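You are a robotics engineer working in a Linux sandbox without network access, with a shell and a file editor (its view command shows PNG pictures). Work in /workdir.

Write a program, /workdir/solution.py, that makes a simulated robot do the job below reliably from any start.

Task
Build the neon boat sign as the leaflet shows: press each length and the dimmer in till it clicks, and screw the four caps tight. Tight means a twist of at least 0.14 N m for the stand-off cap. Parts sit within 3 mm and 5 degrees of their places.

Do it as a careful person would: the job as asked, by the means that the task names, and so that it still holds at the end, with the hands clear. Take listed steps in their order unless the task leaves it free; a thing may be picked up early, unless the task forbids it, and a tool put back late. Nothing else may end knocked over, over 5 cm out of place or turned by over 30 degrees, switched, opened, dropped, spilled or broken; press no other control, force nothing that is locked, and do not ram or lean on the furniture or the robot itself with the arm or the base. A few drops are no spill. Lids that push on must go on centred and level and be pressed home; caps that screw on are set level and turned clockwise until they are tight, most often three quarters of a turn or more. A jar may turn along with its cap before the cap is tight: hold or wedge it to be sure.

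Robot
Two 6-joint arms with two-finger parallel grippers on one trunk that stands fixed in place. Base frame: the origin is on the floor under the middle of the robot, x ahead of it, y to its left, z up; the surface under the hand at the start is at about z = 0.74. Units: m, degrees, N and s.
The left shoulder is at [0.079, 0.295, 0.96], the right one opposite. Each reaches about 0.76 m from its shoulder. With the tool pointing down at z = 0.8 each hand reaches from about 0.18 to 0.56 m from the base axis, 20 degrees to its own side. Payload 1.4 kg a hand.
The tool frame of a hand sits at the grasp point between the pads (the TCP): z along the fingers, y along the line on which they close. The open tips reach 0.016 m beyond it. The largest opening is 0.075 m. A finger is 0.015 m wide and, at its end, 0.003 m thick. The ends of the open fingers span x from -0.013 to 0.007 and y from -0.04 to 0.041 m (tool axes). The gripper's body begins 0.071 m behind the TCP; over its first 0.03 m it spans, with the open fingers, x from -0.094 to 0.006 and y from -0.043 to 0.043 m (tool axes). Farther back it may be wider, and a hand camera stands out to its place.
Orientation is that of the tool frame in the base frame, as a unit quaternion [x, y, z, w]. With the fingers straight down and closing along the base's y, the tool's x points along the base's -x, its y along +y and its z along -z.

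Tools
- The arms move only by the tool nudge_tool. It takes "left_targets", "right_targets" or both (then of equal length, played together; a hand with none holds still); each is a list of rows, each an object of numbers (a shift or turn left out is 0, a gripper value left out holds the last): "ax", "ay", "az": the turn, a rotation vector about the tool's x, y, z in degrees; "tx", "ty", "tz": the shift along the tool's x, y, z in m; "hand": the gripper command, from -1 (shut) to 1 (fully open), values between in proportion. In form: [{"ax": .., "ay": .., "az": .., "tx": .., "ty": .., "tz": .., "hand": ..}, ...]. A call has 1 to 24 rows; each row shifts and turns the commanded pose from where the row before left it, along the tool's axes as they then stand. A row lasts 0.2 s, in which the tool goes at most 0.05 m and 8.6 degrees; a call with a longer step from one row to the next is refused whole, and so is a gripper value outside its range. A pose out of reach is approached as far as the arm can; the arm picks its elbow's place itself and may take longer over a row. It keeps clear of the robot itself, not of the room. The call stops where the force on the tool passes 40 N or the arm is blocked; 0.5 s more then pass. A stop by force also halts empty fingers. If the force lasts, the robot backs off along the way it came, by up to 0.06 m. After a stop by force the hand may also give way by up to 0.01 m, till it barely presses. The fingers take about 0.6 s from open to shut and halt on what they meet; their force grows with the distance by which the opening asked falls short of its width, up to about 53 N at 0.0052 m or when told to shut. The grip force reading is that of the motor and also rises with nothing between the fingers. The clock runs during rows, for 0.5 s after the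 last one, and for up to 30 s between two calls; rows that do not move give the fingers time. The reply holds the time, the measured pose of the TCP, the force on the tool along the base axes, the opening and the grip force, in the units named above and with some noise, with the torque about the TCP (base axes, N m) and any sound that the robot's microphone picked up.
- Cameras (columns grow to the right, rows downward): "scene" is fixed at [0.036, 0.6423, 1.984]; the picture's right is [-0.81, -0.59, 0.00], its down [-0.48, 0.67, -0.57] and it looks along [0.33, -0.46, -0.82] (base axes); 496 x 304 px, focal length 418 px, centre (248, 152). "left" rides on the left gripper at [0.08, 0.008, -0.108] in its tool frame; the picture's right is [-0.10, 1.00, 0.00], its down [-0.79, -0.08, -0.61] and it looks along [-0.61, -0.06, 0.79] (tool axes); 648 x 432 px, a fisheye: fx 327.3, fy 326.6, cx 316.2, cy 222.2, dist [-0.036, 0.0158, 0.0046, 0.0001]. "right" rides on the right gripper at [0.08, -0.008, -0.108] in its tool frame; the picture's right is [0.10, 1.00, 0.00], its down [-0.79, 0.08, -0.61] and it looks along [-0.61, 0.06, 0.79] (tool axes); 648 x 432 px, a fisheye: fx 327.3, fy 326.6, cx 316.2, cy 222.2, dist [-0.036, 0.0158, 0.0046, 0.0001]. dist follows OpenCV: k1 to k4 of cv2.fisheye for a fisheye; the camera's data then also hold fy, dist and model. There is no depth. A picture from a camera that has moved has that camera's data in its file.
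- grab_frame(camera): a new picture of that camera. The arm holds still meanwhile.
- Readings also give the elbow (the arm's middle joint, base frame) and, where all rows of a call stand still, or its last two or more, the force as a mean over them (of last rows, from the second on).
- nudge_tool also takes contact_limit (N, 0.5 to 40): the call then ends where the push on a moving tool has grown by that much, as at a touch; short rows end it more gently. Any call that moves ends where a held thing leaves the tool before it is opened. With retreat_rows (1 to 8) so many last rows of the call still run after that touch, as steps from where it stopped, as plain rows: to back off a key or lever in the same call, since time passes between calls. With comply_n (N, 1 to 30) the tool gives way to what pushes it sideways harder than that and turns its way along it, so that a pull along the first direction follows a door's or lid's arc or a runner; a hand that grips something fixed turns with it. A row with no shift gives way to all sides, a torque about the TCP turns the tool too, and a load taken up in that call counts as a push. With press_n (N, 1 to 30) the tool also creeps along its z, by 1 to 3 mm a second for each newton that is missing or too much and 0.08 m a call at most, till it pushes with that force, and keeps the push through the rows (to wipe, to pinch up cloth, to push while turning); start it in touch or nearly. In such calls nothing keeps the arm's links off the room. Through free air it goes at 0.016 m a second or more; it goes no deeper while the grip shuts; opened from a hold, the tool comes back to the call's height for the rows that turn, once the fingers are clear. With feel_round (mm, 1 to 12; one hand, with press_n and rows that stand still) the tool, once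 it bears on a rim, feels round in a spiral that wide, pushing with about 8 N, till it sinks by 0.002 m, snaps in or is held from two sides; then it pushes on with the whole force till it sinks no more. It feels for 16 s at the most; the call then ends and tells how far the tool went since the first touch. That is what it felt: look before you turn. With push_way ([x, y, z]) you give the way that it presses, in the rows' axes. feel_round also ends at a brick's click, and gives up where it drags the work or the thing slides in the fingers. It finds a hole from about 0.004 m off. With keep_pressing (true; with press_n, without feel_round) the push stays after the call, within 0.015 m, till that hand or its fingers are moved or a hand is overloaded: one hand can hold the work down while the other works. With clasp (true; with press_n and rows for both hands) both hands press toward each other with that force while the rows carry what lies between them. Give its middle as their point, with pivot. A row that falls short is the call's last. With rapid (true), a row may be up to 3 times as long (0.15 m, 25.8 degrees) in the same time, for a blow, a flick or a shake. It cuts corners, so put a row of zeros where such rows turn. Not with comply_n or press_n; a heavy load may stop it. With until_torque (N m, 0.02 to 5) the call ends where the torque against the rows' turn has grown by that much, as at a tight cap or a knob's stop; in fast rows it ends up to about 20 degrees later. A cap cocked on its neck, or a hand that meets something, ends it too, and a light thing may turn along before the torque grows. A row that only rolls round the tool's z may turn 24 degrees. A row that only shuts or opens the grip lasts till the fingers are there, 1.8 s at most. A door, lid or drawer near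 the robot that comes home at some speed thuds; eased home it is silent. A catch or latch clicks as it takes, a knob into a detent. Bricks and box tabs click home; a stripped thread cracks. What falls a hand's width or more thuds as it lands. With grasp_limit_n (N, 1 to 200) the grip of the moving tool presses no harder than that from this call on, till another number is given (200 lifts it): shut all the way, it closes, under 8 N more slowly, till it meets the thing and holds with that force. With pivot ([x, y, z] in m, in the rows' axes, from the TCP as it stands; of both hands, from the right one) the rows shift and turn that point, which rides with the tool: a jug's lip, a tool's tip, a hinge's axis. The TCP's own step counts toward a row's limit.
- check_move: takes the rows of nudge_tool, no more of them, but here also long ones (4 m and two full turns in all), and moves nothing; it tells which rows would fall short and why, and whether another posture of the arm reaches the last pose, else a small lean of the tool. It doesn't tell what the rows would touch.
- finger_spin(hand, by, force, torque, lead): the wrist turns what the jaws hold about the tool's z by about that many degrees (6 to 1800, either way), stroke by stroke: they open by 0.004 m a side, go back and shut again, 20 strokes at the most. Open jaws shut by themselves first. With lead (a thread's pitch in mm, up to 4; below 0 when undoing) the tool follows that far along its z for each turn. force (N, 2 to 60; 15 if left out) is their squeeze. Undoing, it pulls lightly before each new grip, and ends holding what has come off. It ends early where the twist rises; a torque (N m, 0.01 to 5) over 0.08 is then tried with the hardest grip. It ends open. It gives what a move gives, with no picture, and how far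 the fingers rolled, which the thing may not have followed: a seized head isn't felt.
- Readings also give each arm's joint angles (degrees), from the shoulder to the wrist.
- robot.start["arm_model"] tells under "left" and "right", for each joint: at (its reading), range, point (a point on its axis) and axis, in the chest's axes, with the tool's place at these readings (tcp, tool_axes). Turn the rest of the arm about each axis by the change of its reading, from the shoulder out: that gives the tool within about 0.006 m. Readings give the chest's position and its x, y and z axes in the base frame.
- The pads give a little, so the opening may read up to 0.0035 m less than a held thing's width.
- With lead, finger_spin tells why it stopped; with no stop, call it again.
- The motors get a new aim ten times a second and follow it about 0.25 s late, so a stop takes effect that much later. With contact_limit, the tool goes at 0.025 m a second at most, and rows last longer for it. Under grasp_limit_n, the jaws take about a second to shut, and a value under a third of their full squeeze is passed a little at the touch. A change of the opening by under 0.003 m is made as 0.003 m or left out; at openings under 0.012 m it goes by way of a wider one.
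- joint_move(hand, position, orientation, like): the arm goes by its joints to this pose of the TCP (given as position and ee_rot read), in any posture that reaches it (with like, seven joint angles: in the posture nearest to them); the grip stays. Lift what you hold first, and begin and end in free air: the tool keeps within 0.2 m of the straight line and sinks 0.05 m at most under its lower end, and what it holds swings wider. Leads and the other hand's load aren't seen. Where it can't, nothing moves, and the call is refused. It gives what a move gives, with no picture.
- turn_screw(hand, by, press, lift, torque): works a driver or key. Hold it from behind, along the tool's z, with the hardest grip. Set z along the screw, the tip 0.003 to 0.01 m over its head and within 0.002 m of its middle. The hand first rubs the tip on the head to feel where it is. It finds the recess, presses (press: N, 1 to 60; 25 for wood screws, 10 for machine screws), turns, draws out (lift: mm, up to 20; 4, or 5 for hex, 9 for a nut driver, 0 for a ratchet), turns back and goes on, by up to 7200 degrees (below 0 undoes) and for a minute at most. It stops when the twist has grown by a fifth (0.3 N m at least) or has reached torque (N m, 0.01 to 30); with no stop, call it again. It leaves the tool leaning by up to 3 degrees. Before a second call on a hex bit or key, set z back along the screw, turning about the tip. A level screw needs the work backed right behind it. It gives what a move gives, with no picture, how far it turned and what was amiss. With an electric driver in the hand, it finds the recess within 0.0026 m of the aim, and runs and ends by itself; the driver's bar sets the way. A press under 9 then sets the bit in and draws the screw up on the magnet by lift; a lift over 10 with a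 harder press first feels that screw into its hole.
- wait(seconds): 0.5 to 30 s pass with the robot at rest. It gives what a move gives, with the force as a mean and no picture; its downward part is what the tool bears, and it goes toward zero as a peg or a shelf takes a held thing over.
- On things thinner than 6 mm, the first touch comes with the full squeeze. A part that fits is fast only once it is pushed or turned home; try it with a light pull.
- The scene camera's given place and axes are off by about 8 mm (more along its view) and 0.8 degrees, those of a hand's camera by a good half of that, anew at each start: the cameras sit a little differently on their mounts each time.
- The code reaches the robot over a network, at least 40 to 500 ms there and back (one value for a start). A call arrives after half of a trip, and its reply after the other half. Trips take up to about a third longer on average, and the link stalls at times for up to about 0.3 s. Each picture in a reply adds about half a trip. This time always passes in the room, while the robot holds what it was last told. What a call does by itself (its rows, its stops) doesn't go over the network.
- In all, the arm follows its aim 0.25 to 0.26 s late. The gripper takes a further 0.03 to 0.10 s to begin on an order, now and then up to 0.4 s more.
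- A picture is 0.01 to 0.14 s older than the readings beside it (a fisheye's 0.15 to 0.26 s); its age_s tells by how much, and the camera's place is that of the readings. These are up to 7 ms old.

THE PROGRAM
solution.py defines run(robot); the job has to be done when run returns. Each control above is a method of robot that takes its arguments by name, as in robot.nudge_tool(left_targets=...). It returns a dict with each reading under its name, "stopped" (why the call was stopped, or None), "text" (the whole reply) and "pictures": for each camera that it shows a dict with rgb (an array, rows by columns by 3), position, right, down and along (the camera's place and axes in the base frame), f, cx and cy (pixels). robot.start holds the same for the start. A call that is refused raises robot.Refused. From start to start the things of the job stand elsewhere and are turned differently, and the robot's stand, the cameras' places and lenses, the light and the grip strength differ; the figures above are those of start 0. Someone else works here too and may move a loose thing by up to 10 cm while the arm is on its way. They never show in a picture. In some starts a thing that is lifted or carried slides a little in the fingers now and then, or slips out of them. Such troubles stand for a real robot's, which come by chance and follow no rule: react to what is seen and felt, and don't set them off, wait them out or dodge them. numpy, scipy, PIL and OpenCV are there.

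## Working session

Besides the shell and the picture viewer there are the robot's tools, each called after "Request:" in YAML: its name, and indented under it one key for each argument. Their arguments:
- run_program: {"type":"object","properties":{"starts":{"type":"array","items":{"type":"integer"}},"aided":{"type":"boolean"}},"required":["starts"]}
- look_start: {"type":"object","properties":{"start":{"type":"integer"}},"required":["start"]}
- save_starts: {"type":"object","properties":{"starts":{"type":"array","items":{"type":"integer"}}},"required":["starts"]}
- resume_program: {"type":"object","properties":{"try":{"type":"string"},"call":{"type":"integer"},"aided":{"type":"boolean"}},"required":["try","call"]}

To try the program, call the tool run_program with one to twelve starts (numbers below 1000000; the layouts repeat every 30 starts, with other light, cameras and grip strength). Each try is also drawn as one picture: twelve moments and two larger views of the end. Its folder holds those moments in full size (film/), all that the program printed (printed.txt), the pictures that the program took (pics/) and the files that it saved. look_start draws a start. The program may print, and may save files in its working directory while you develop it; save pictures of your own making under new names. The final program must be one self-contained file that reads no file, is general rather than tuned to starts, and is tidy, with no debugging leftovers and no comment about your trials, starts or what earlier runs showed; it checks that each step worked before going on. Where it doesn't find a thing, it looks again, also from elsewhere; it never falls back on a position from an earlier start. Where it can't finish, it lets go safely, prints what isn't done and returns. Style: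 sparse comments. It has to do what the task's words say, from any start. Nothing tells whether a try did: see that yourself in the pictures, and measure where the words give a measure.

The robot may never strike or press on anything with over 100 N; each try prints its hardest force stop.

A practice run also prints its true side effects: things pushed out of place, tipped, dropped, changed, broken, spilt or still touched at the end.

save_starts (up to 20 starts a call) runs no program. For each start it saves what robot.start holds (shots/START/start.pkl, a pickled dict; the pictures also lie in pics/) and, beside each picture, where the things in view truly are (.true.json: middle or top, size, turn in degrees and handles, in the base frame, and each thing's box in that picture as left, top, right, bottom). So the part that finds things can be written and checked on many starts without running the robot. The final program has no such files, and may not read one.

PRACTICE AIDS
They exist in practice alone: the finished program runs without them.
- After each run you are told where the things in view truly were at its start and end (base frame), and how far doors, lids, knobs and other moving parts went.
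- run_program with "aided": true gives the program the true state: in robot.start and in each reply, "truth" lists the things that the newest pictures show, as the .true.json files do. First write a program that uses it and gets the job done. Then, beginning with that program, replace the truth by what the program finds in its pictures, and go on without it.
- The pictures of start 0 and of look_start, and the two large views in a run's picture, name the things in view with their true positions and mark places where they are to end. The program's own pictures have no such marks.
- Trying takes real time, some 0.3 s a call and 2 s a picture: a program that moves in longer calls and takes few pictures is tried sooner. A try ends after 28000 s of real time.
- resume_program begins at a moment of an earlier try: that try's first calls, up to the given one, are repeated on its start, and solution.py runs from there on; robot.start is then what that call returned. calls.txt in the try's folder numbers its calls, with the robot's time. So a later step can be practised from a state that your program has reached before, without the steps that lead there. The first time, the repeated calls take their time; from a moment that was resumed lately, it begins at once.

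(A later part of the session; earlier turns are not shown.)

```bash
cd /workdir; cat src/40_arm.py src/50_bench.py
```

```text
# ---------------------------------------------------------------- the arms

# Joint offsets (degrees), then shift and turn of the arm's root and of its flange.
ERROR_MEAN = np.r_[np.zeros(8), -0.003, 0, -0.014, np.zeros(7)]
ERROR_SPREAD = np.r_[0.4, 0.6, 0.6, 2.5, 2, 0.7, np.array([9, 4, 3]) * MM, np.radians([0.2, 0.5, 0.5]),
                     np.array([8, 5, 7]) * MM, np.radians([0.7, 0.9, 4.5])]
SAG = np.array([0, 0.045, 0.022, 0.254, 0.607, 0])  # degrees per N m
BACKLASH = np.array([0.177, 0.097, 0.035, 0.057, 0.108, 0.066])
STIFFNESS = np.radians([80, 80, 80, 10, 10, 10])  # N m per degree
BIAS = np.array([0, -0.22, 0.05, -0.2, 0.04, 0])  # the middle of a joint's friction, degrees
JITTER = np.array([0.06, 0.14, 0.22, 0.13, 0.08, 0.1])  # how exactly a joint stops after a run
STICK = np.array([0.12, 0.17, 0.5, 0.15, 0.16, 0.1])  # and after a small step
LOW, HIGH = np.array([-100, -70, -68, -84, -78, -113]), np.array([100, 108, 74, 84, 78, 113])
SUBSETS, WRIST = grid(*[(0, 1)] * 6), np.arange(6) > 2
SHAKE = (2.6, 2.45, 2.3, 2.15, 2, 1.85, 1.7, 1.5, 0.7, 0)
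MOST_LEAD = 10.2  # a joint that is led farther counts as blocked
PUSHES = grid(*[np.linspace(-0.4, 0.4, 17)] * 2, (-1,))
FINE = np.r_[0.0005, 0.0005, 0.0012, np.radians([1.3, 1.3, 0.6])]
LOOSE = np.r_[0.001, 0.001, 0.001, np.radians([2.5, 2.5, 2])]


def sag(hand, q):
    torque = weight_torque(hand, q)
    return SAG * torque + np.array([0, 0, 0, 0.16, 0, 0]) * np.tanh(torque / 0.1)


def true_tool(hand, errors, sagged):
    root = pose(None, arm_root(hand))
    return root @ twist(errors[6:12]) @ inv(root) @ forward(hand, sagged + errors[:6]) @ twist(errors[12:])


class Arm:
    """One arm: knows its true pose from its calibration, and steers its joints through their friction."""

    def __init__(self, robot, hand):
        self.robot, self.hand = robot, hand
        self.errors, self.mount, self.gain = ERROR_MEAN.copy(), MOUNT[hand], np.ones(3)
        self.aim, self.adrift, self.sound = read_joints(hand, robot.start), True, ''
        self.trails = np.zeros((2, 6, 3)).tolist()
        self.read(robot.start)

    def band(self, q):
        """How far a joint's reading trails its aim."""
        load = abs(weight_torque(self.hand, q))
        return np.array([0.35, 0.06, 1.1, 1.12, 1.03, 0.8]) + load * (0, 0.15, 0, 0, 0, 0)

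    def read(self, reply):
        reading = read_joints(self.hand, reply)
        self.q = reading - BACKLASH * np.clip(1.3 * (self.aim - reading) / self.band(reading), -1, 1)
        self.width, self.force = reply[self.hand + '_width'], np.array(reply[self.hand + '_ft_force'])
        self.reply = reply

    def tool_at(self, q):
        return true_tool(self.hand, self.errors, q + sag(self.hand, q))

    @property
    def tool(self):
        return self.tool_at(self.q)

    def sagged_joints(self, tools):
        root = pose(None, arm_root(self.hand))
        nominal = (root @ inv(twist(self.errors[6:12])) @ inv(root)) @ tools @ inv(twist(self.errors[12:]))
        return inverse(self.hand, nominal) - self.errors[:6]

    def joints(self, tools):
        """Joint angles for true tool poses; NaN for those out of reach."""
        sagged = self.sagged_joints(tools)
        q = sagged - sag(self.hand, sagged - sag(self.hand, sagged))
        q[~np.all((q > LOW) & (q < HIGH), -1)] = np.nan
        return q

    def near(self, tool, offset):
        """The shifted pose, leaned so that the sticky elbow need not turn on the way between the two."""
        q = self.sagged_joints(tool)
        leans = Rotation.from_rotvec(np.outer(np.linspace(-0.06, 0.06, 41), turn(2, np.nan_to_num(q[0]))[:, 1]))
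        tools = pose(leans.as_matrix() @ tool[:3, :3], tool[:3, 3] + offset)
        bend = abs(self.joints(tools)[:, 2] - self.joints(tool)[2])
        return shifted(tool, offset) if np.isnan(bend).all() else tools[np.nanargmin(bend)]

    def send(self, aims, opening=None, **options):
        """Plays joint aims as rows. A call that is cut short raises Trouble."""
        rows, last = [], self.aim
        for aim in aims:
            for count in range(1, 200):
                poses = forward(self.hand, np.linspace(last, aim, count + 1))
                steps = untwist(inv(poses[:-1]) @ poses[1:])
                if norm(steps[:, :3]).max() < 0.048 and norm(steps[:, 3:]).max() < np.radians(8.4):
                    break
            rows += [dict(zip(('tx', 'ty', 'tz', 'ax', 'ay', 'az'), map(float, (*s[:3], *np.degrees(s[3:]))))) for s in steps]
            last = aim
        if opening is not None:
            rows[0]['hand'] = float(np.clip(2 * opening / WIDE_OPEN - 1, -1, 1))
        self.aim = last
        for first in range(0, len(rows), 24):
            reply = self.robot.nudge_tool(**{self.hand + '_targets': rows[first:first + 24]}, **options)
            self.sound += reply['text']
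            if reply['stopped']:
                self.aim, self.adrift = read_joints(self.hand, reply), True
                self.read(reply)
                raise Trouble('the move was stopped: %s' % reply['stopped'])
        self.read(reply)

    def jump(self, q):
        """Moves by an absolute command, which also makes the aim known again."""
        tool, side = forward(self.hand, q), SIDE[self.hand]
        like = [-side * q[0], q[1], 0, q[2] + 90, q[3], side * q[4] + 90, -side * q[5]]
        reply = self.robot.joint_move(hand=self.hand, position=tool[:3, 3].tolist(), like=[float(a) for a in like],
                                      orientation=Rotation.from_matrix(tool[:3, :3]).as_quat().tolist())
        self.aim, self.adrift = q, False
        self.sound += reply['text']
        self.read(reply)

    def lead(self, q, way):
        """The aim, less the angle, at which joints that turn this way come to rest."""
        back, forth = np.array([[np.median(seen[-25:]) for seen in side] for side in self.trails])
        return BIAS + way * (self.band(q) + BACKLASH) + (1 - way) / 2 * back + (1 + way) / 2 * forth

    def learn_friction(self, step):
        trail = self.aim - self.q - BIAS - np.sign(step) * (self.band(self.q) + BACKLASH)
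        for j in np.flatnonzero((abs(step) > 1.2) & (abs(trail) < 0.8)):
            self.trails[int(step[j] > 0)][j].append(trail[j])

    def glide(self, path, opening=None, **options):
        """Follows joint poses, each joint led by its friction, and slows down at the end."""
        if np.isnan(path).any():
            raise Trouble('a pose is out of reach')
        aims, last, lead = [], self.q, self.aim - self.q
        for q in path:
            lead = np.where(abs(q - last) > 0.3, self.lead(q, np.sign(q - last)), lead)
            aims.append(q + lead)
            last, step = q, q - last
        longest = max(abs(step).max(), 0.1)
        ending = [aims[-1] - step * rest / longest for rest in (5, 2, 0.6, 0, 0) if rest < longest]
        self.send(aims[:-1] + ending, opening, **options)
        self.learn_friction(step)

    def miss(self, tool, q=None):
        now = self.tool_at(self.q if q is None else q)
        return np.r_[tool[:3, 3] - now[:3, 3], Rotation.from_matrix(tool[:3, :3] @ now[:3, :3].T).as_rotvec()]

    def step_to(self, tool, scales, free):
        """A joint move to a nearby pose, leaving still those joints whose jitter would do more harm than good."""
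        def solve(parts, miss):
            return np.linalg.solve(np.swapaxes(parts, -1, -2) @ parts + np.eye(6) * 0.01, (miss @ parts)[..., None])[..., 0]

        jac, miss = np.radians(jacobian(self.hand, self.q)) / scales[:, None], self.miss(tool) / scales
        steps = solve(jac * SUBSETS[:, None], miss)
        jitter = np.where(abs(steps) > 1.2, JITTER, STICK) * SUBSETS * ~free * norm(jac.T)
        best = (norm(steps @ jac.T - miss) ** 2 + norm(jitter) ** 2).argmin()
        step = steps[best] + solve(jac * SUBSETS[best], self.miss(tool, self.q + steps[best]) / scales)
        return step * SUBSETS[best]

    def ease(self, tool, scales=FINE, opening=None, shake=False):
        """A short, slow move: takes up the slack in the joints that have to turn, then turns them together.

        A fading shake of the wrist frees it from its friction, so that it ends centred or follows a chamfer."""
        step = self.step_to(tool, scales, WRIST * shake)
        if not np.all((self.q + step > LOW) & (self.q + step < HIGH)):
            raise Trouble('a pose is out of reach')
        way, middle = np.sign(step), self.lead(self.q, 0)
        start = self.q + np.where(way == 0, middle + 0.85 * (self.aim - self.q - middle), self.lead(self.q, way))
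        start = np.where((way * (self.aim - start) > 0) & (abs(step) < 0.5), self.aim, start)
        start = np.where(WRIST * shake, self.q + middle, start)
        aims = np.linspace(start, start + step, int(abs(step).max() / 1.2) + 2)
        if shake:
            sizes = np.r_[np.full(len(aims) - 1, SHAKE[0]), SHAKE]
            aims = np.r_[aims, [aims[-1]] * (len(SHAKE) - 1)] + np.outer(sizes * (-1) ** np.arange(len(sizes)), WRIST * self.band(self.q))
        self.send([*aims[int(abs(start - self.aim).max() < 0.6):], aims[-1]], opening)
        self.learn_friction(step * ~(WRIST * shake))

    def settle(self, tool, scales=FINE, within=1.6, tries=4):
        """Creeps up on a nearby pose, till it is missed by no more than so many of the scales."""
        for _ in range(tries):
            if abs(self.miss(tool) / scales).max() < within:
                break
            self.ease(tool, scales)

    def pushes(self, q, point):
        """For pushes of various slants: the joints' leads for each newton downward, and the most newtons to be had."""
        leads = PUSHES @ jacobian(self.hand, q, point)[:3] / STIFFNESS
        return leads, MOST_LEAD / abs(leads).max(1)

    def push(self, point, force):
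        """Bears down on what the hand touches; slants the push where the joints could not give it otherwise."""
        leads, most = self.pushes(self.q, point)
        best = (np.minimum(most, force) - 8 * norm(PUSHES[:, :2]) ** 2).argmax()
        aim = self.q + leads[best] * min(most[best], force)
        self.send([*np.linspace(self.aim, aim, int(abs(aim - self.aim).max() / 2.5) + 2)[1:], aim])
        log('    push %.0f of %.0f slant'%(force,most[best]),PUSHES[best,:2],'F',self.force,'lead',self.aim-self.q,'w %.1f'%(self.width*1000),'snap' in self.sound) #dbg

    def grip(self, opening, **options):
        self.send([self.aim], opening, **options)

    def look(self):
        shot = self.robot.grab_frame(camera=self.hand)['pictures'][self.hand]
        self.gain = table_gain(shot['rgb'], self.gain)
        picture = Picture(shot, self.gain, self.mount, self.width)
        picture.q, picture.hand = self.q, self.hand
        picture.place(self.tool)
        return picture


class Calibration:
    """Finds the arms' errors and the board's place from pictures of the board."""

    def __init__(self, arms):
        self.arms, self.views, self.board = arms, [], flat_pose(0.45, 0, BOARD_Z, 90)

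    def add(self, picture, fit):
        if not self.views:
            self.board = flat_pose(*fit.pose[:2, 3], BOARD_Z, yaw_of(fit.pose))
        floor = np.diag(np.r_[[0.0003] * 3, np.radians([0.07] * 3)] ** 2)
        weight = np.linalg.cholesky(np.linalg.inv(np.linalg.inv(fit.information + np.eye(6) * 10) + floor)).T
        self.views.append([picture.hand, picture.q + sag(picture.hand, picture.q), inv(fit.pose) @ picture.camera, weight])
        self.solve(3 if len(self.views) < 20 else 1)

    def move_board(self, board):
        for view in self.views:
            view[2] = inv(board) @ self.board @ view[2]
        self.board = board

    def solve(self, rounds):
        groups = {hand: [np.array(c) for c in zip(*(v[1:] for v in self.views if v[0] == hand))] for hand in self.arms}

        def misses(hand, errors, board):
            q, cameras, weights = groups[hand]
            seen = cameras @ inv(self.arms[hand].mount)
            modelled = inv(flat_pose(*board[:2], BOARD_Z, board[2])) @ true_tool(hand, errors, q)
            spin = Rotation.from_matrix(modelled[:, :3, :3] @ np.swapaxes(seen[:, :3, :3], 1, 2)).as_rotvec()
            return (weights @ np.c_[modelled[:, :3, 3] - seen[:, :3, 3], spin][..., None])[..., 0]

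        spread = np.r_[ERROR_SPREAD, ERROR_SPREAD, 0.1, 0.1, 20]
        for _ in range(rounds):
            x = np.concatenate([arm.errors for arm in self.arms.values()] + [self.board[:2, 3], [yaw_of(self.board)]])
            normal, gradient = np.eye(39), (x - np.r_[ERROR_MEAN, ERROR_MEAN, x[36:]]) / spread
            for number, hand in enumerate(self.arms):
                if not groups[hand]:
                    continue
                own = np.r_[18 * number:18 * number + 18, 36:39]
                values = np.array([misses(hand, v[:18], v[18:]) for v in x[own] + np.r_[[np.zeros(21)], np.diag(spread[own]) * 1e-4]])
                trust = np.repeat(1 / (1 + norm(values[0]) ** 2 / 100), 6)
                jac = (values[1:] - values[0]).reshape(21, -1) / 1e-4
                normal[np.ix_(own, own)] += (jac * trust) @ jac.T
                gradient[own] += (jac * trust) @ values[0].ravel()
            x -= np.linalg.solve(normal, gradient) * spread
            for number, arm in enumerate(self.arms.values()):
                arm.errors = x[18 * number:18 * number + 18]
            self.board = flat_pose(*x[36:38], BOARD_Z, x[38])
# ---------------------------------------------------------------- the bench: what lies where, and where there is room

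ROBOT_FRONT = 0.15


def hand_points():
    """Points along a finger's edges, and points on the rest of the hand."""
    front, back = FINGER_RINGS[:3, 1], FINGER_RINGS[:3, 2]
    rails = [*FINGER_RINGS[:3].swapaxes(0, 1), (2 * front + back) / 3, (front + 2 * back) / 3]
    edges = np.concatenate([resample(rail[i:i + 2], step) for rail in rails for i, step in ((0, 0.003), (1, 0.007))])
    body = [grid(np.linspace(-0.094, 0.008, 7), np.linspace(-0.045, 0.045, 6), (-0.071, -0.105)),
            grid(np.linspace(-0.052, 0.008, 4), (-0.04, 0.04), (-0.05,)),
            grid((-0.085, -0.005), (-0.04, 0.04), (-0.14, -0.2)),
            grid((0.03, 0.05), (-0.01, 0.01), (-0.11,))]
    return edges, np.concatenate(body)


FINGER_POINTS, BODY_POINTS = hand_points()
CAMERA_POINTS = grid((-0.015, 0.015), (-0.015, 0.015), (-0.026, 0.002))


def fingers(opening):
    return np.concatenate([finger(FINGER_POINTS, side, opening) for side in (1, -1)])


def fixtures(place):
    """Footprints, in the part's frame, of the clips, stops or stud at a place."""
    shape = place.shape
    if shape.name == 'cap':
        return [grid((-0.003, 0.003), (-0.003, 0.003), (0,))]
    line, along = shape.line, tangents(shape.line)
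    spots = [(line[0] - 0.002 * along[0], along[0], 0.001, 0.004), (line[-1] + 0.002 * along[-1], along[-1], 0.001, 0.004)]
    for clip in place.clips:
        way = along[norm(line[:, :2] - clip).argmin()]
        spots += [(np.r_[clip, 0] + side * (shape.width / 2 + 0.0018) * np.cross(UP, way), way, 0.004, 0.0012) for side in (1, -1)]
    return [at + grid((-long, long), (-wide, wide)) @ np.array([way, np.cross(UP, way)]) for at, way, long, wide in spots]


class Relief:
    """The heights of all that stands on the table, a millimetre to the cell."""

    def __init__(self, bench, without=None):
        self.fine = cv2.resize(bench.clutter(), None, fx=3, fy=3, interpolation=cv2.INTER_NEAREST)
        layers = [(BOARD_Z, apply(bench.board, grid(*np.outer(BOARD_HALF, (-1, 1)), (0,))))]
        solids = [(t.pose, t.shape) for t in bench.things if t is not without]
        for place in bench.places:
            seat = bench.board @ place.seat
            layers += [(BOARD_Z + CLIP_HEIGHT, apply(seat, outline)) for outline in fixtures(place)]
            solids += [(seat, place.shape)] * (place.state != 'empty')
        for frame, shape in solids:
            rings = apply(frame, shape.rings)
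            layers += [(rings[..., 2].max(), np.concatenate(pair)) for pair in zip(rings, rings[1:])]
        for top, outline in sorted(layers, key=lambda layer: layer[0]):
            cv2.fillConvexPoly(self.fine, cv2.convexHull(self.cells(outline)), float(top))
        self.fine = cv2.dilate(self.fine, np.ones((3, 3), np.uint8))
        self.coarse = cv2.dilate(self.fine, np.ones((19, 19), np.uint8))

    def cells(self, points):
        cells = np.rint((points[..., :2] - (TABLE[:2, 3] - TABLE_HALF)) / MM + 1).astype(np.int32)
        return np.clip(cells, 0, np.array(self.fine.shape[::-1], np.int32) - 1)

    def room_below(self, layer, points):
        cells = self.cells(points)
        return (points[..., 2] - layer[cells[..., 1], cells[..., 0]]).min(-1)

    def clearance(self, arm, tools, opening):
        """How far the hand could sink from each pose; negative where it would touch something."""
        body = apply(tools, np.r_[BODY_POINTS, apply(arm.mount, CAMERA_POINTS)])
        tips = apply(tools, fingers(opening))
        room = np.minimum(self.room_below(self.fine, tips), self.room_below(self.coarse, body) - 0.005)
        return np.where(np.any((body[..., 0] < ROBOT_FRONT) & (body[..., 2] < 0.92), -1), -1.0, room)


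class Bench:
    def __init__(self, calibration):
        self.calibration, self.places, self.things = calibration, make_places(), []
        self.cells = apply(TABLE, plane_points(TABLE_HALF, CELL))
        self.bare, self.open, self.pale = (np.zeros(self.cells.shape[:2], bool) for _ in range(3))

    @property
    def board(self):
        return self.calibration.board

    def off_board(self, points):
        return (abs(apply(inv(self.board), points)[..., :2]) - BOARD_HALF).max(-1)

    def near_things(self, radius, without=None):
        near = np.zeros(self.bare.shape, np.uint8)
        for thing in self.things:
            if thing is not without:
                line = np.rint((apply(inv(TABLE) @ thing.pose, thing.shape.line)[:, :2] + TABLE_HALF) / CELL).astype(np.int32)
                cv2.polylines(near, [np.r_[line, line[-1:]]], False, 1, int((2 * radius + thing.shape.width) / CELL))
        return near > 0

    def remove(self, thing):
        self.bare |= self.near_things(0.008) & ~self.near_things(0.008, thing)
        self.open |= self.near_things(0.02) & ~self.near_things(0.02, thing)
        self.things.remove(thing)

    def note(self, picture):
        """Takes in what a picture shows of the table and of the parts on it."""
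        at, clear = top_view(picture, 0)
        bare, floor, pale = (sample(picture.mask(colour), at) * clear > 0.9 for colour in ('table', 'floor', 'grey'))
        self.bare, self.open, self.pale = self.bare | bare, self.open | bare | floor, self.pale | pale
        for thing in [t for t in self.things if is_gone(picture, t)]:
            self.remove(thing)
        for new in find_parts(picture, list({p.shape: 0 for p in self.places}), self.off_board(self.cells) < 0.003):
            same = [t for t in self.things if overlap(t, new)]
            if all(new.distance < t.distance + 0.03 for t in same):
                self.things = [t for t in self.things if t not in same] + [new]

    def clutter(self):
        """Heights for what is neither table nor part: small things are low, large ones may be tall."""
        unknown = np.uint8(~self.open & ~self.near_things(0.02) & (self.off_board(self.cells) > 0.035))
        unknown &= cv2.dilate(np.uint8(self.pale & ~self.open), disc(10))
        large = cv2.dilate(cv2.morphologyEx(unknown, cv2.MORPH_OPEN, disc(8)), disc(8)) & unknown & (self.cells[..., 0] > 0.55)
        return np.float32(TABLE_Z + 0.02 * cv2.morphologyEx(unknown, cv2.MORPH_OPEN, disc(1)) + 0.25 * large)

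    def free_spots(self, shape, thing=None):
        """Poses on the table with room around the part, and a cost for those with little."""
        free = (self.bare | self.near_things(0.006)) & ~self.near_things(0.003, thing) & (self.off_board(self.cells) > 0)
        room = cv2.distanceTransform(cv2.morphologyEx(np.uint8(free), cv2.MORPH_CLOSE, disc(1)), cv2.DIST_L2, 3) * CELL
        cells = np.argwhere(room[::8, ::8] > 0.02)[:, ::-1] * 8
        yaws = [0] if shape.name == 'cap' else np.arange(0, 360, 30)
        at, yaw = np.repeat(cells * CELL - TABLE_HALF, len(yaws), 0), np.tile(yaws, len(cells))
        local = flat_pose(*at.T, 0, yaw)
        line = np.rint((apply(local, shape.line)[..., :2] + TABLE_HALF) / CELL).astype(int)
        least = room[line[..., 1].clip(0, room.shape[0] - 1), line[..., 0].clip(0, room.shape[1] - 1)].min(1) - shape.width / 2
        keep = (least > 0.016) & (local[:, 0, 3] + TABLE[0, 3] < 0.68)
        return TABLE @ local[keep], (0.05 - least[keep]).clip(0) ** 2 * 1200


def is_gone(picture, thing):
    at = picture.pixels(thing.pose, thing.shape.line[None] + 0.008 * UP)
    near = norm(thing.pose[:3, 3] - picture.camera[:3, 3]) < max(thing.distance + 0.05, 0.3)
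    return near and (sample(cv2.erode(picture.mask('table'), disc(4)) * picture.clear, at) > 0.9).mean() > 0.4


def overlap(a, b):
    return norm(apply(a.pose, a.shape.line)[:, None] - apply(b.pose, b.shape.line)).min() < 0.011
```

```bash
cd /workdir; cat src/60_plan.py src/70_hands.py
```

```text
# ---------------------------------------------------------------- planning grasps

PITCHES = (-30, -15, 0, 12, 24, 33, 41, 47, 52)
PAD = np.array([(x, 0, z) for x, z in grid(np.arange(-20, 6.5, 0.5), np.arange(0, 16.1, 0.5)) if x > -4.5 - 0.9 * (16 - z)]) * MM
GAP = 0.0045  # between an open finger and the part
HOVER = 0.04
FLIP_ROLL = 58


class Grasps:
    """Tool poses in a part's frame, with the opening that they need and a cost."""

    def __init__(self, shape, rolls=(0,), skews=(0,)):
        if len(shape.line) == 1:
            sites, headings, skews = np.zeros((1, 3)), np.zeros(1), np.arange(0, 180, 12)
        else:
            line = resample(shape.line, 0.002)
            picks = np.unique(np.linspace(2, len(line) - 3, min(len(line) - 4, 25)).round().astype(int))
            sites, headings = line[picks], np.degrees(np.arctan2(*tangents(line)[picks, 1::-1].T))
        tips = (0.0025, 0.009) if 0.015 < shape.radius < 0.032 and rolls == (0,) else (0.0025,)
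        site, about, pitch, roll, skew, tip = grid(range(len(sites)), (0, 180), PITCHES, rolls, skews, tips).T
        site, slant = site.astype(int), np.sin(np.radians(abs(roll)))
        rolled = turn(2, headings[site] + skew) @ turn(0, roll) @ turn(2, about)
        skew = skew * (len(shape.line) > 1)
        self.opening = (shape.width + 0.011 * np.sin(np.radians(abs(skew)))) / np.cos(np.radians(skew)) + 2 * GAP
        tip = np.maximum(tip, 0.0012 + ((self.opening - shape.width) / 2 + 0.0027) * slant)
        middles = {}
        for angle in PITCHES:
            pad = PAD @ (turn(1, -angle) @ DOWN).T
            middles[angle] = pad[pad[:, 2] < pad[:, 2].min() + 0.0065, 0].mean(), pad[:, 2].min()
        ahead, lowest = np.array([middles[angle] for angle in pitch]).T
        rise = (tip + shape.width / 2 * slant - 0.007) / np.cos(np.radians(roll)) - lowest
        position = sites[site] + 0.007 * UP + (rolled @ np.c_[-ahead, 0 * rise, rise][..., None])[..., 0]
        self.tools = pose(rolled @ turn(1, -pitch) @ DOWN, position)
        self.sites = sites[site]
        off_centre = norm(self.sites - shape.line.mean(0))
        self.cost = (((pitch - 5) / 38) ** 2 + 2 * (pitch > 50) + (tip > 0.008) + (skew / 14) ** 2 + (off_centre / 0.06) ** 2
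                     + grip_flaws(shape, self.sites))
        self.rolls = roll


def grip_flaws(shape, sites):
    """Costs for gripping in a tight bend or at the very end."""
    if len(shape.line) == 1:
        return 0
    line = resample(shape.line, 0.002)
    near = norm(sites[:, None] - line) < 0.008
    along = tangents(line)
    bend = np.array([angle_between(along[n][0], along[n][-1]) for n in near])
    return (bend / 40) ** 2 + 0.25 * (8 - near.sum(1)).clip(0) ** 1.5


grasps_for = functools.cache(Grasps)


def strain(arm, tools, lift=HOVER):
    """A cost for joints near their limits, at the poses or above them; infinite out of reach."""
    cost = 0
    for q in (arm.sagged_joints(tools), arm.sagged_joints(shifted(tools, lift * UP))):
        margin = np.nan_to_num(np.minimum(q - LOW, HIGH - q), nan=-1)
        near = np.sum((1 - margin / (12, 12, 22, 12, 12, 12)).clip(0) ** 2, -1)
        cost = np.maximum(cost, np.where(margin.min(-1) > 3, 4 * near + (q[..., 5] / 130) ** 2, np.inf))
    return cost


def clearances(relief, arm, tools, openings, wanted):
    """The hand's clearance at the wanted poses, each with its opening."""
    room = np.full(wanted.shape, -1.0)
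    openings = np.broadcast_to(openings, wanted.shape)
    for opening in np.unique(openings[wanted]):
        chosen = wanted & (openings == opening)
        room[chosen] = relief.clearance(arm, tools[chosen], opening)
    return room


def rate_picks(relief, arm, thing, grasps):
    tools = thing.pose @ grasps.tools
    cost = grasps.cost + strain(arm, tools)
    return np.where(clearances(relief, arm, tools, grasps.opening, np.isfinite(cost)) > 0.0005, cost, np.inf)


def rate_seats(bench, relief, arm, place, holds):
    """For tool poses in the part's frame: the cost of seating it, the part's pose there, and how far short of home it stays."""
    shape = place.shape
    turns = np.arange(0, 360, 12) if shape.name == 'cap' else shape.turns
    yaw, lean = grid(turns, (0, -5, 5, -10, 10, -15, 15) if shape.on_side else (0,)).T
    seats = bench.board @ place.seat @ pose(turn(2, yaw) @ turn(0, lean), np.outer(0.006 * np.sin(np.radians(abs(lean))), UP))
    tools = seats @ holds[:, None]
    cost = strain(arm, tools) + 0.8 * (lean != 0) + (lean / 9) ** 2
    room = np.minimum(*(clearances(relief, arm, tools, shape.width + gap, np.isfinite(cost)) for gap in (0, 0.006)))
    short = (0.0008 - room).clip(0)
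    cost = np.where(short < 0.0075, cost + 1.5 * (short > 0), np.inf)
    best = cost.argmin(1)
    rows = np.arange(len(holds))
    return cost[rows, best], seats[best], short[rows, best]


def lever(place, sites):
    """How far a grip lies from the line between the clips."""
    if not len(place.clips):
        return 0
    return norm(sites[:, None, :2] - np.linspace(place.clips[0], place.clips[-1], 7)[2:-2]).min(1)


def diverse(cost, grasps, count):
    """Indices of cheap grasps that differ from one another."""
    chosen, cost = [], cost.copy()
    while len(chosen) < count and np.isfinite(cost.min()):
        chosen.append(cost.argmin())
        alike = np.einsum('ij,nij->n', grasps.tools[chosen[-1], :3, :3], grasps.tools[:, :3, :3]) > 2.9
        cost[alike] += 1.5
        cost[chosen[-1]] = np.inf
    return chosen


def resting_pose(shape, hold, flip):
    """The part's pose for setting it down, from the frame in which it is then to rest."""
    rest = np.eye(4)
    if flip:
        down = (inv(shape.to_upright) @ hold)[:3, 2]
        lean = np.degrees(np.arctan2(down[1], -down[2]))
        rest = pose(turn(0, np.sign(lean) * FLIP_ROLL - lean)) @ inv(shape.to_upright)
    points = np.r_[apply(rest, shape.points), apply(rest @ hold, fingers(shape.width + 0.003))]
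    return shifted(rest, -points[:, 2].min() * UP)


class Move:
    """One pick and one put: onto the board where there is no spot, else onto that spot of the table."""

    def __init__(self, cost, arm, thing, grasps, index, spot=None, flip=False):
        self.cost, self.arm, self.thing, self.spot, self.flip = cost, arm, thing, spot, flip
        self.hold, self.opening = grasps.tools[index], grasps.opening[index]


class Planner:
    """Plans the next move that brings a loose part to its place."""

    def __init__(self, bench, arms, thing, place):
        self.bench, self.arms, self.thing, self.place = bench, arms, thing, place
        self.relief = Relief(bench)
        self.final = grasps_for(place.shape)
        self.seat_costs = {arm: self.seating(arm) for arm in arms}

    def seating(self, arm):
        if self.place.shape.name == 'cap':
            tilts, index = np.unique(self.final.tools[:, 2, 2].round(4), return_inverse=True)
            firsts = [np.flatnonzero(index == i)[0] for i in range(len(tilts))]
            return rate_seats(self.bench, self.relief, arm, self.place, self.final.tools[firsts])[0][index]
        cost = rate_seats(self.bench, self.relief, arm, self.place, self.final.tools)[0]
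        return cost + (lever(self.place, self.final.sites) / 0.025) ** 2

    def best(self):
        direct = self.direct()
        floor = min((self.final.cost + cost).min() for cost in self.seat_costs.values())
        if direct and direct.cost < floor + 3.5:
            return direct
        hop = self.hop(True)
        return min((m for m in (direct, hop) if m), key=lambda m: m.cost, default=None) or self.hop(False)

    def direct(self):
        moves = []
        for arm in self.arms if self.thing.shape is self.place.shape else ():
            cost = rate_picks(self.relief, arm, self.thing, self.final) + self.seat_costs[arm]
            moves += [Move(cost.min(), arm, self.thing, self.final, cost.argmin())] * bool(np.isfinite(cost.min()))
        return min(moves, key=lambda m: m.cost, default=None)

    def hop(self, last):
        """A move on the table: the last one before seating, or else one toward a handier spot."""
        shape, (spots, crowded) = self.thing.shape, self.bench.free_spots(self.place.shape, self.thing)
        lying = shape is not self.place.shape
        finals = [(arm, i) for arm in self.arms for i in diverse(self.final.cost + self.seat_costs[arm], self.final, 4)]
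        if not finals or not len(spots):
            return None
        if last:
            after = np.array([self.final.cost[i] + self.seat_costs[arm][i] + strain(arm, spots @ self.final.tools[i])
                              for arm, i in finals])
        else:
            root = arm_root(min(finals, key=lambda f: self.seat_costs[f[0]][f[1]])[0].hand)
            after = (abs(norm(spots[:, :2, 3] - root[:2]) - 0.36)[None] / 0.05) ** 1.5
        worth = after.min(0) + crowded + 2 * norm(spots[:, :2, 3] - self.thing.pose[:2, 3])
        order = np.argsort(worth)[:np.isfinite(worth).sum()]
        spots, worth, follow = spots[order], worth[order], after.argmin(0)[order]
        emptied = Relief(self.bench, self.thing)
        kinds = [(True, (14, 7), (0,))] * lying + [(False, (0, -10, 10, -20, 20), (0, -16, 16, -30, 30))] * (not (lying and last))
        for flip, rolls, skews in kinds:
            grasps, options = grasps_for(shape, rolls, skews), []
            for arm in self.arms:
                picks = rate_picks(self.relief, arm, self.thing, grasps) + ((grasps.rolls - rolls[0]) / 9) ** 2
                for index in diverse(picks, grasps, 4):
                    hold = resting_pose(shape, grasps.tools[index], flip) @ grasps.tools[index]
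                    cost = picks[index] + worth + strain(arm, spots @ hold)
                    options += [(cost[s], arm, index, hold, s) for s in np.argsort(cost)[:150] if np.isfinite(cost[s])]
            for cost, arm, index, hold, s in sorted(options, key=lambda o: o[0]):
                checks = [(arm, hold)] + [(a, self.final.tools[i]) for a, i in finals[follow[s]:follow[s] + last]]
                if all(emptied.clearance(a, shifted(spots[s] @ h, (1 + 5 * abs(h[2, 1])) * MM * UP), shape.width + 0.01) > 0
                       for a, h in checks):
                    return Move(cost + 2.5, arm, self.thing, grasps, index, spots[s], flip)
        return None
# ---------------------------------------------------------------- getting about and looking

HOME = np.array([0.0, 5, 5, 75, 0, 0])
GAZE = unit(np.array([0, -0.2, 1]))  # toward the free part of a hand's picture
VIEW_ANGLES = grid(np.arange(-90, 91, 15), np.arange(-30, 46, 7.5), np.arange(-24, 25, 12))


class Cell:
    """Both arms at the bench."""

    def __init__(self, robot):
        self.robot, self.arms = robot, {hand: Arm(robot, hand) for hand in SIDE}
        self.calibration = Calibration(self.arms)
        self.bench = Bench(self.calibration)
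        self.held, self.grasp = None, None

    def load(self, tools):
        return apply(tools @ inv(self.grasp), self.held.points[::7])

    def route(self, arm, goal):
        """A joint path that keeps the hand and its load off the things on the table."""
        def room(q):
            tools = arm.tool_at(q)
            below = relief.clearance(arm, tools, arm.width)
            return np.minimum(below, relief.room_below(relief.fine, self.load(tools))) if self.held else below

        relief = Relief(self.bench)
        ends = np.array([arm.q, goal])
        first, last = np.minimum(room(ends) - 0.004, 0.03)
        for drawn in sorted(grid(*[(0, 0.2, 0.5, 1)] * 2), key=sum):
            path = np.r_[ends[:1], ends + drawn[:, None] * (HOME - ends) * (0, 1, 1, 1, 1, 0), ends[1:]]
            legs = [room(np.linspace(a, b, int(abs(b - a).max() / 2) + 2)).min() for a, b in zip(path, path[1:])]
            if legs[0] > first and legs[1] > min(max(first, last) + 0.03 * drawn.any(), 0.03) and legs[2] > last:
                break
        return [b for a, b in zip(path, path[1:]) if abs(b - a).max() > 0.01] or [goal]

    def travel(self, arm, tools, opening=None):
        """Goes to the first of the poses and on through the others, with the other arm out of the way."""
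        goals = arm.joints(np.array(tools))
        if np.isnan(goals).any():
            raise Trouble('a pose is out of reach')
        for other in self.arms.values():
            if other.adrift:
                other.jump(other.q)
            parked = HOME + (60 * SIDE[other.hand], 0, 0, 0, 0, 0)
            if other is not arm and abs(other.q - parked).max() > 5:
                other.glide(self.route(other, parked))
        arm.glide([*self.route(arm, goals[0]), *goals[1:]], opening)

    def view(self, arm, point, distance, wish=(0, -10, 0), room=0.04):
        """Takes a picture of a point, with the tool's heading, pitch and roll near those wished for."""
        point = np.array(point, float)
        away = point - arm_root(arm.hand)
        heading, pitch, roll = VIEW_ANGLES.T
        rot = turn(2, np.degrees(np.arctan2(away[1], away[0])) + heading) @ turn(1, -pitch) @ turn(0, roll) @ DOWN @ arm.mount[:3, :3]
        tools = pose(rot, point - distance * rot @ GAZE) @ inv(arm.mount)
        cost = strain(arm, tools, 0) + norm((VIEW_ANGLES - wish) / (45, 20, 20)) ** 2
        cost[clearances(Relief(self.bench), arm, tools, WIDE_OPEN, np.isfinite(cost)) < room] = np.inf
        if not np.isfinite(cost.min()):
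            return None
        self.travel(arm, [tools[cost.argmin()]], WIDE_OPEN)
        return arm.look()

    def nearest_arm(self, point):
        return self.arms['left' if point[1] > 0 else 'right']

    def survey(self):
        """Looks over the table, and calibrates each camera on its fingers and each arm on the board."""
        pictures = []
        for arm in self.arms.values():
            side = SIDE[arm.hand]
            spots = ((0.36, 0.55), (0.6, 0.55), (0.6, 0.27), (0.33, 0.25), (0.3, 0), (0.47, 0))
            own = [p for p in (self.view(arm, (x, side * y, TABLE_Z), 0.37) for x, y in spots) if p]
            self.find_mount(arm, own)
            self.calibrate(arm, own)
            pictures += own
        for picture in pictures:
            picture.place(self.arms[picture.hand].tool_at(picture.q))
            self.bench.note(picture)

    def find_mount(self, arm, pictures):
        for count in (4, 2, 1):
            greenest = sorted(pictures, key=lambda p: -p.mask('table')[200:340].mean())[:count]
            mount = fit_mount(arm.hand, greenest)
            if mount is not None:
                arm.mount = mount
                for picture in pictures:
                    picture.set_mount(mount)
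                    picture.place(picture.tool)
                return
        raise Trouble('the %s camera does not show the fingers' % arm.hand)

    def add_board_view(self, picture):
        """Finds the board near where it is expected, or else anywhere."""
        picture.place(self.arms[picture.hand].tool_at(picture.q))
        fit = self.calibration.views and find_board_near(picture, self.bench.places, [self.bench.board])
        fit = fit or search_board(picture, self.bench.places)
        if fit:
            self.calibration.add(picture, fit)
        return bool(fit)

    def calibrate(self, arm, pictures):
        side = SIDE[arm.hand]
        if not sum(self.add_board_view(p) for p in pictures[:-4:-1]):
            for x, y, heading in grid((0.45, 0.38, 0.52), (-0.05, -0.18, 0.08), (0, 40)):
                picture = self.view(arm, (x, y, TABLE_Z), 0.34, (side * heading, -10, 0))
                if picture and self.add_board_view(picture):
                    break
            else:
                raise Trouble('the board is nowhere to be seen')
        wishes = (((0, 0), (-50, 0, 0)), ((0.05, 0.05), (0, 25, 20)), ((0.03, -0.07), (0, 20, -20)),
                  ((-0.06, -0.04), (50, -10, 0)), ((-0.05, 0.07), (0, -15, 0)), ((0.02, 0.08), (70, 5, 0)))
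        for (x, y), wish in wishes:
            picture = self.view(arm, self.bench.board[:3, 3] + (x, side * y, 0), 0.22, wish)
            if picture:
                self.add_board_view(picture)
```

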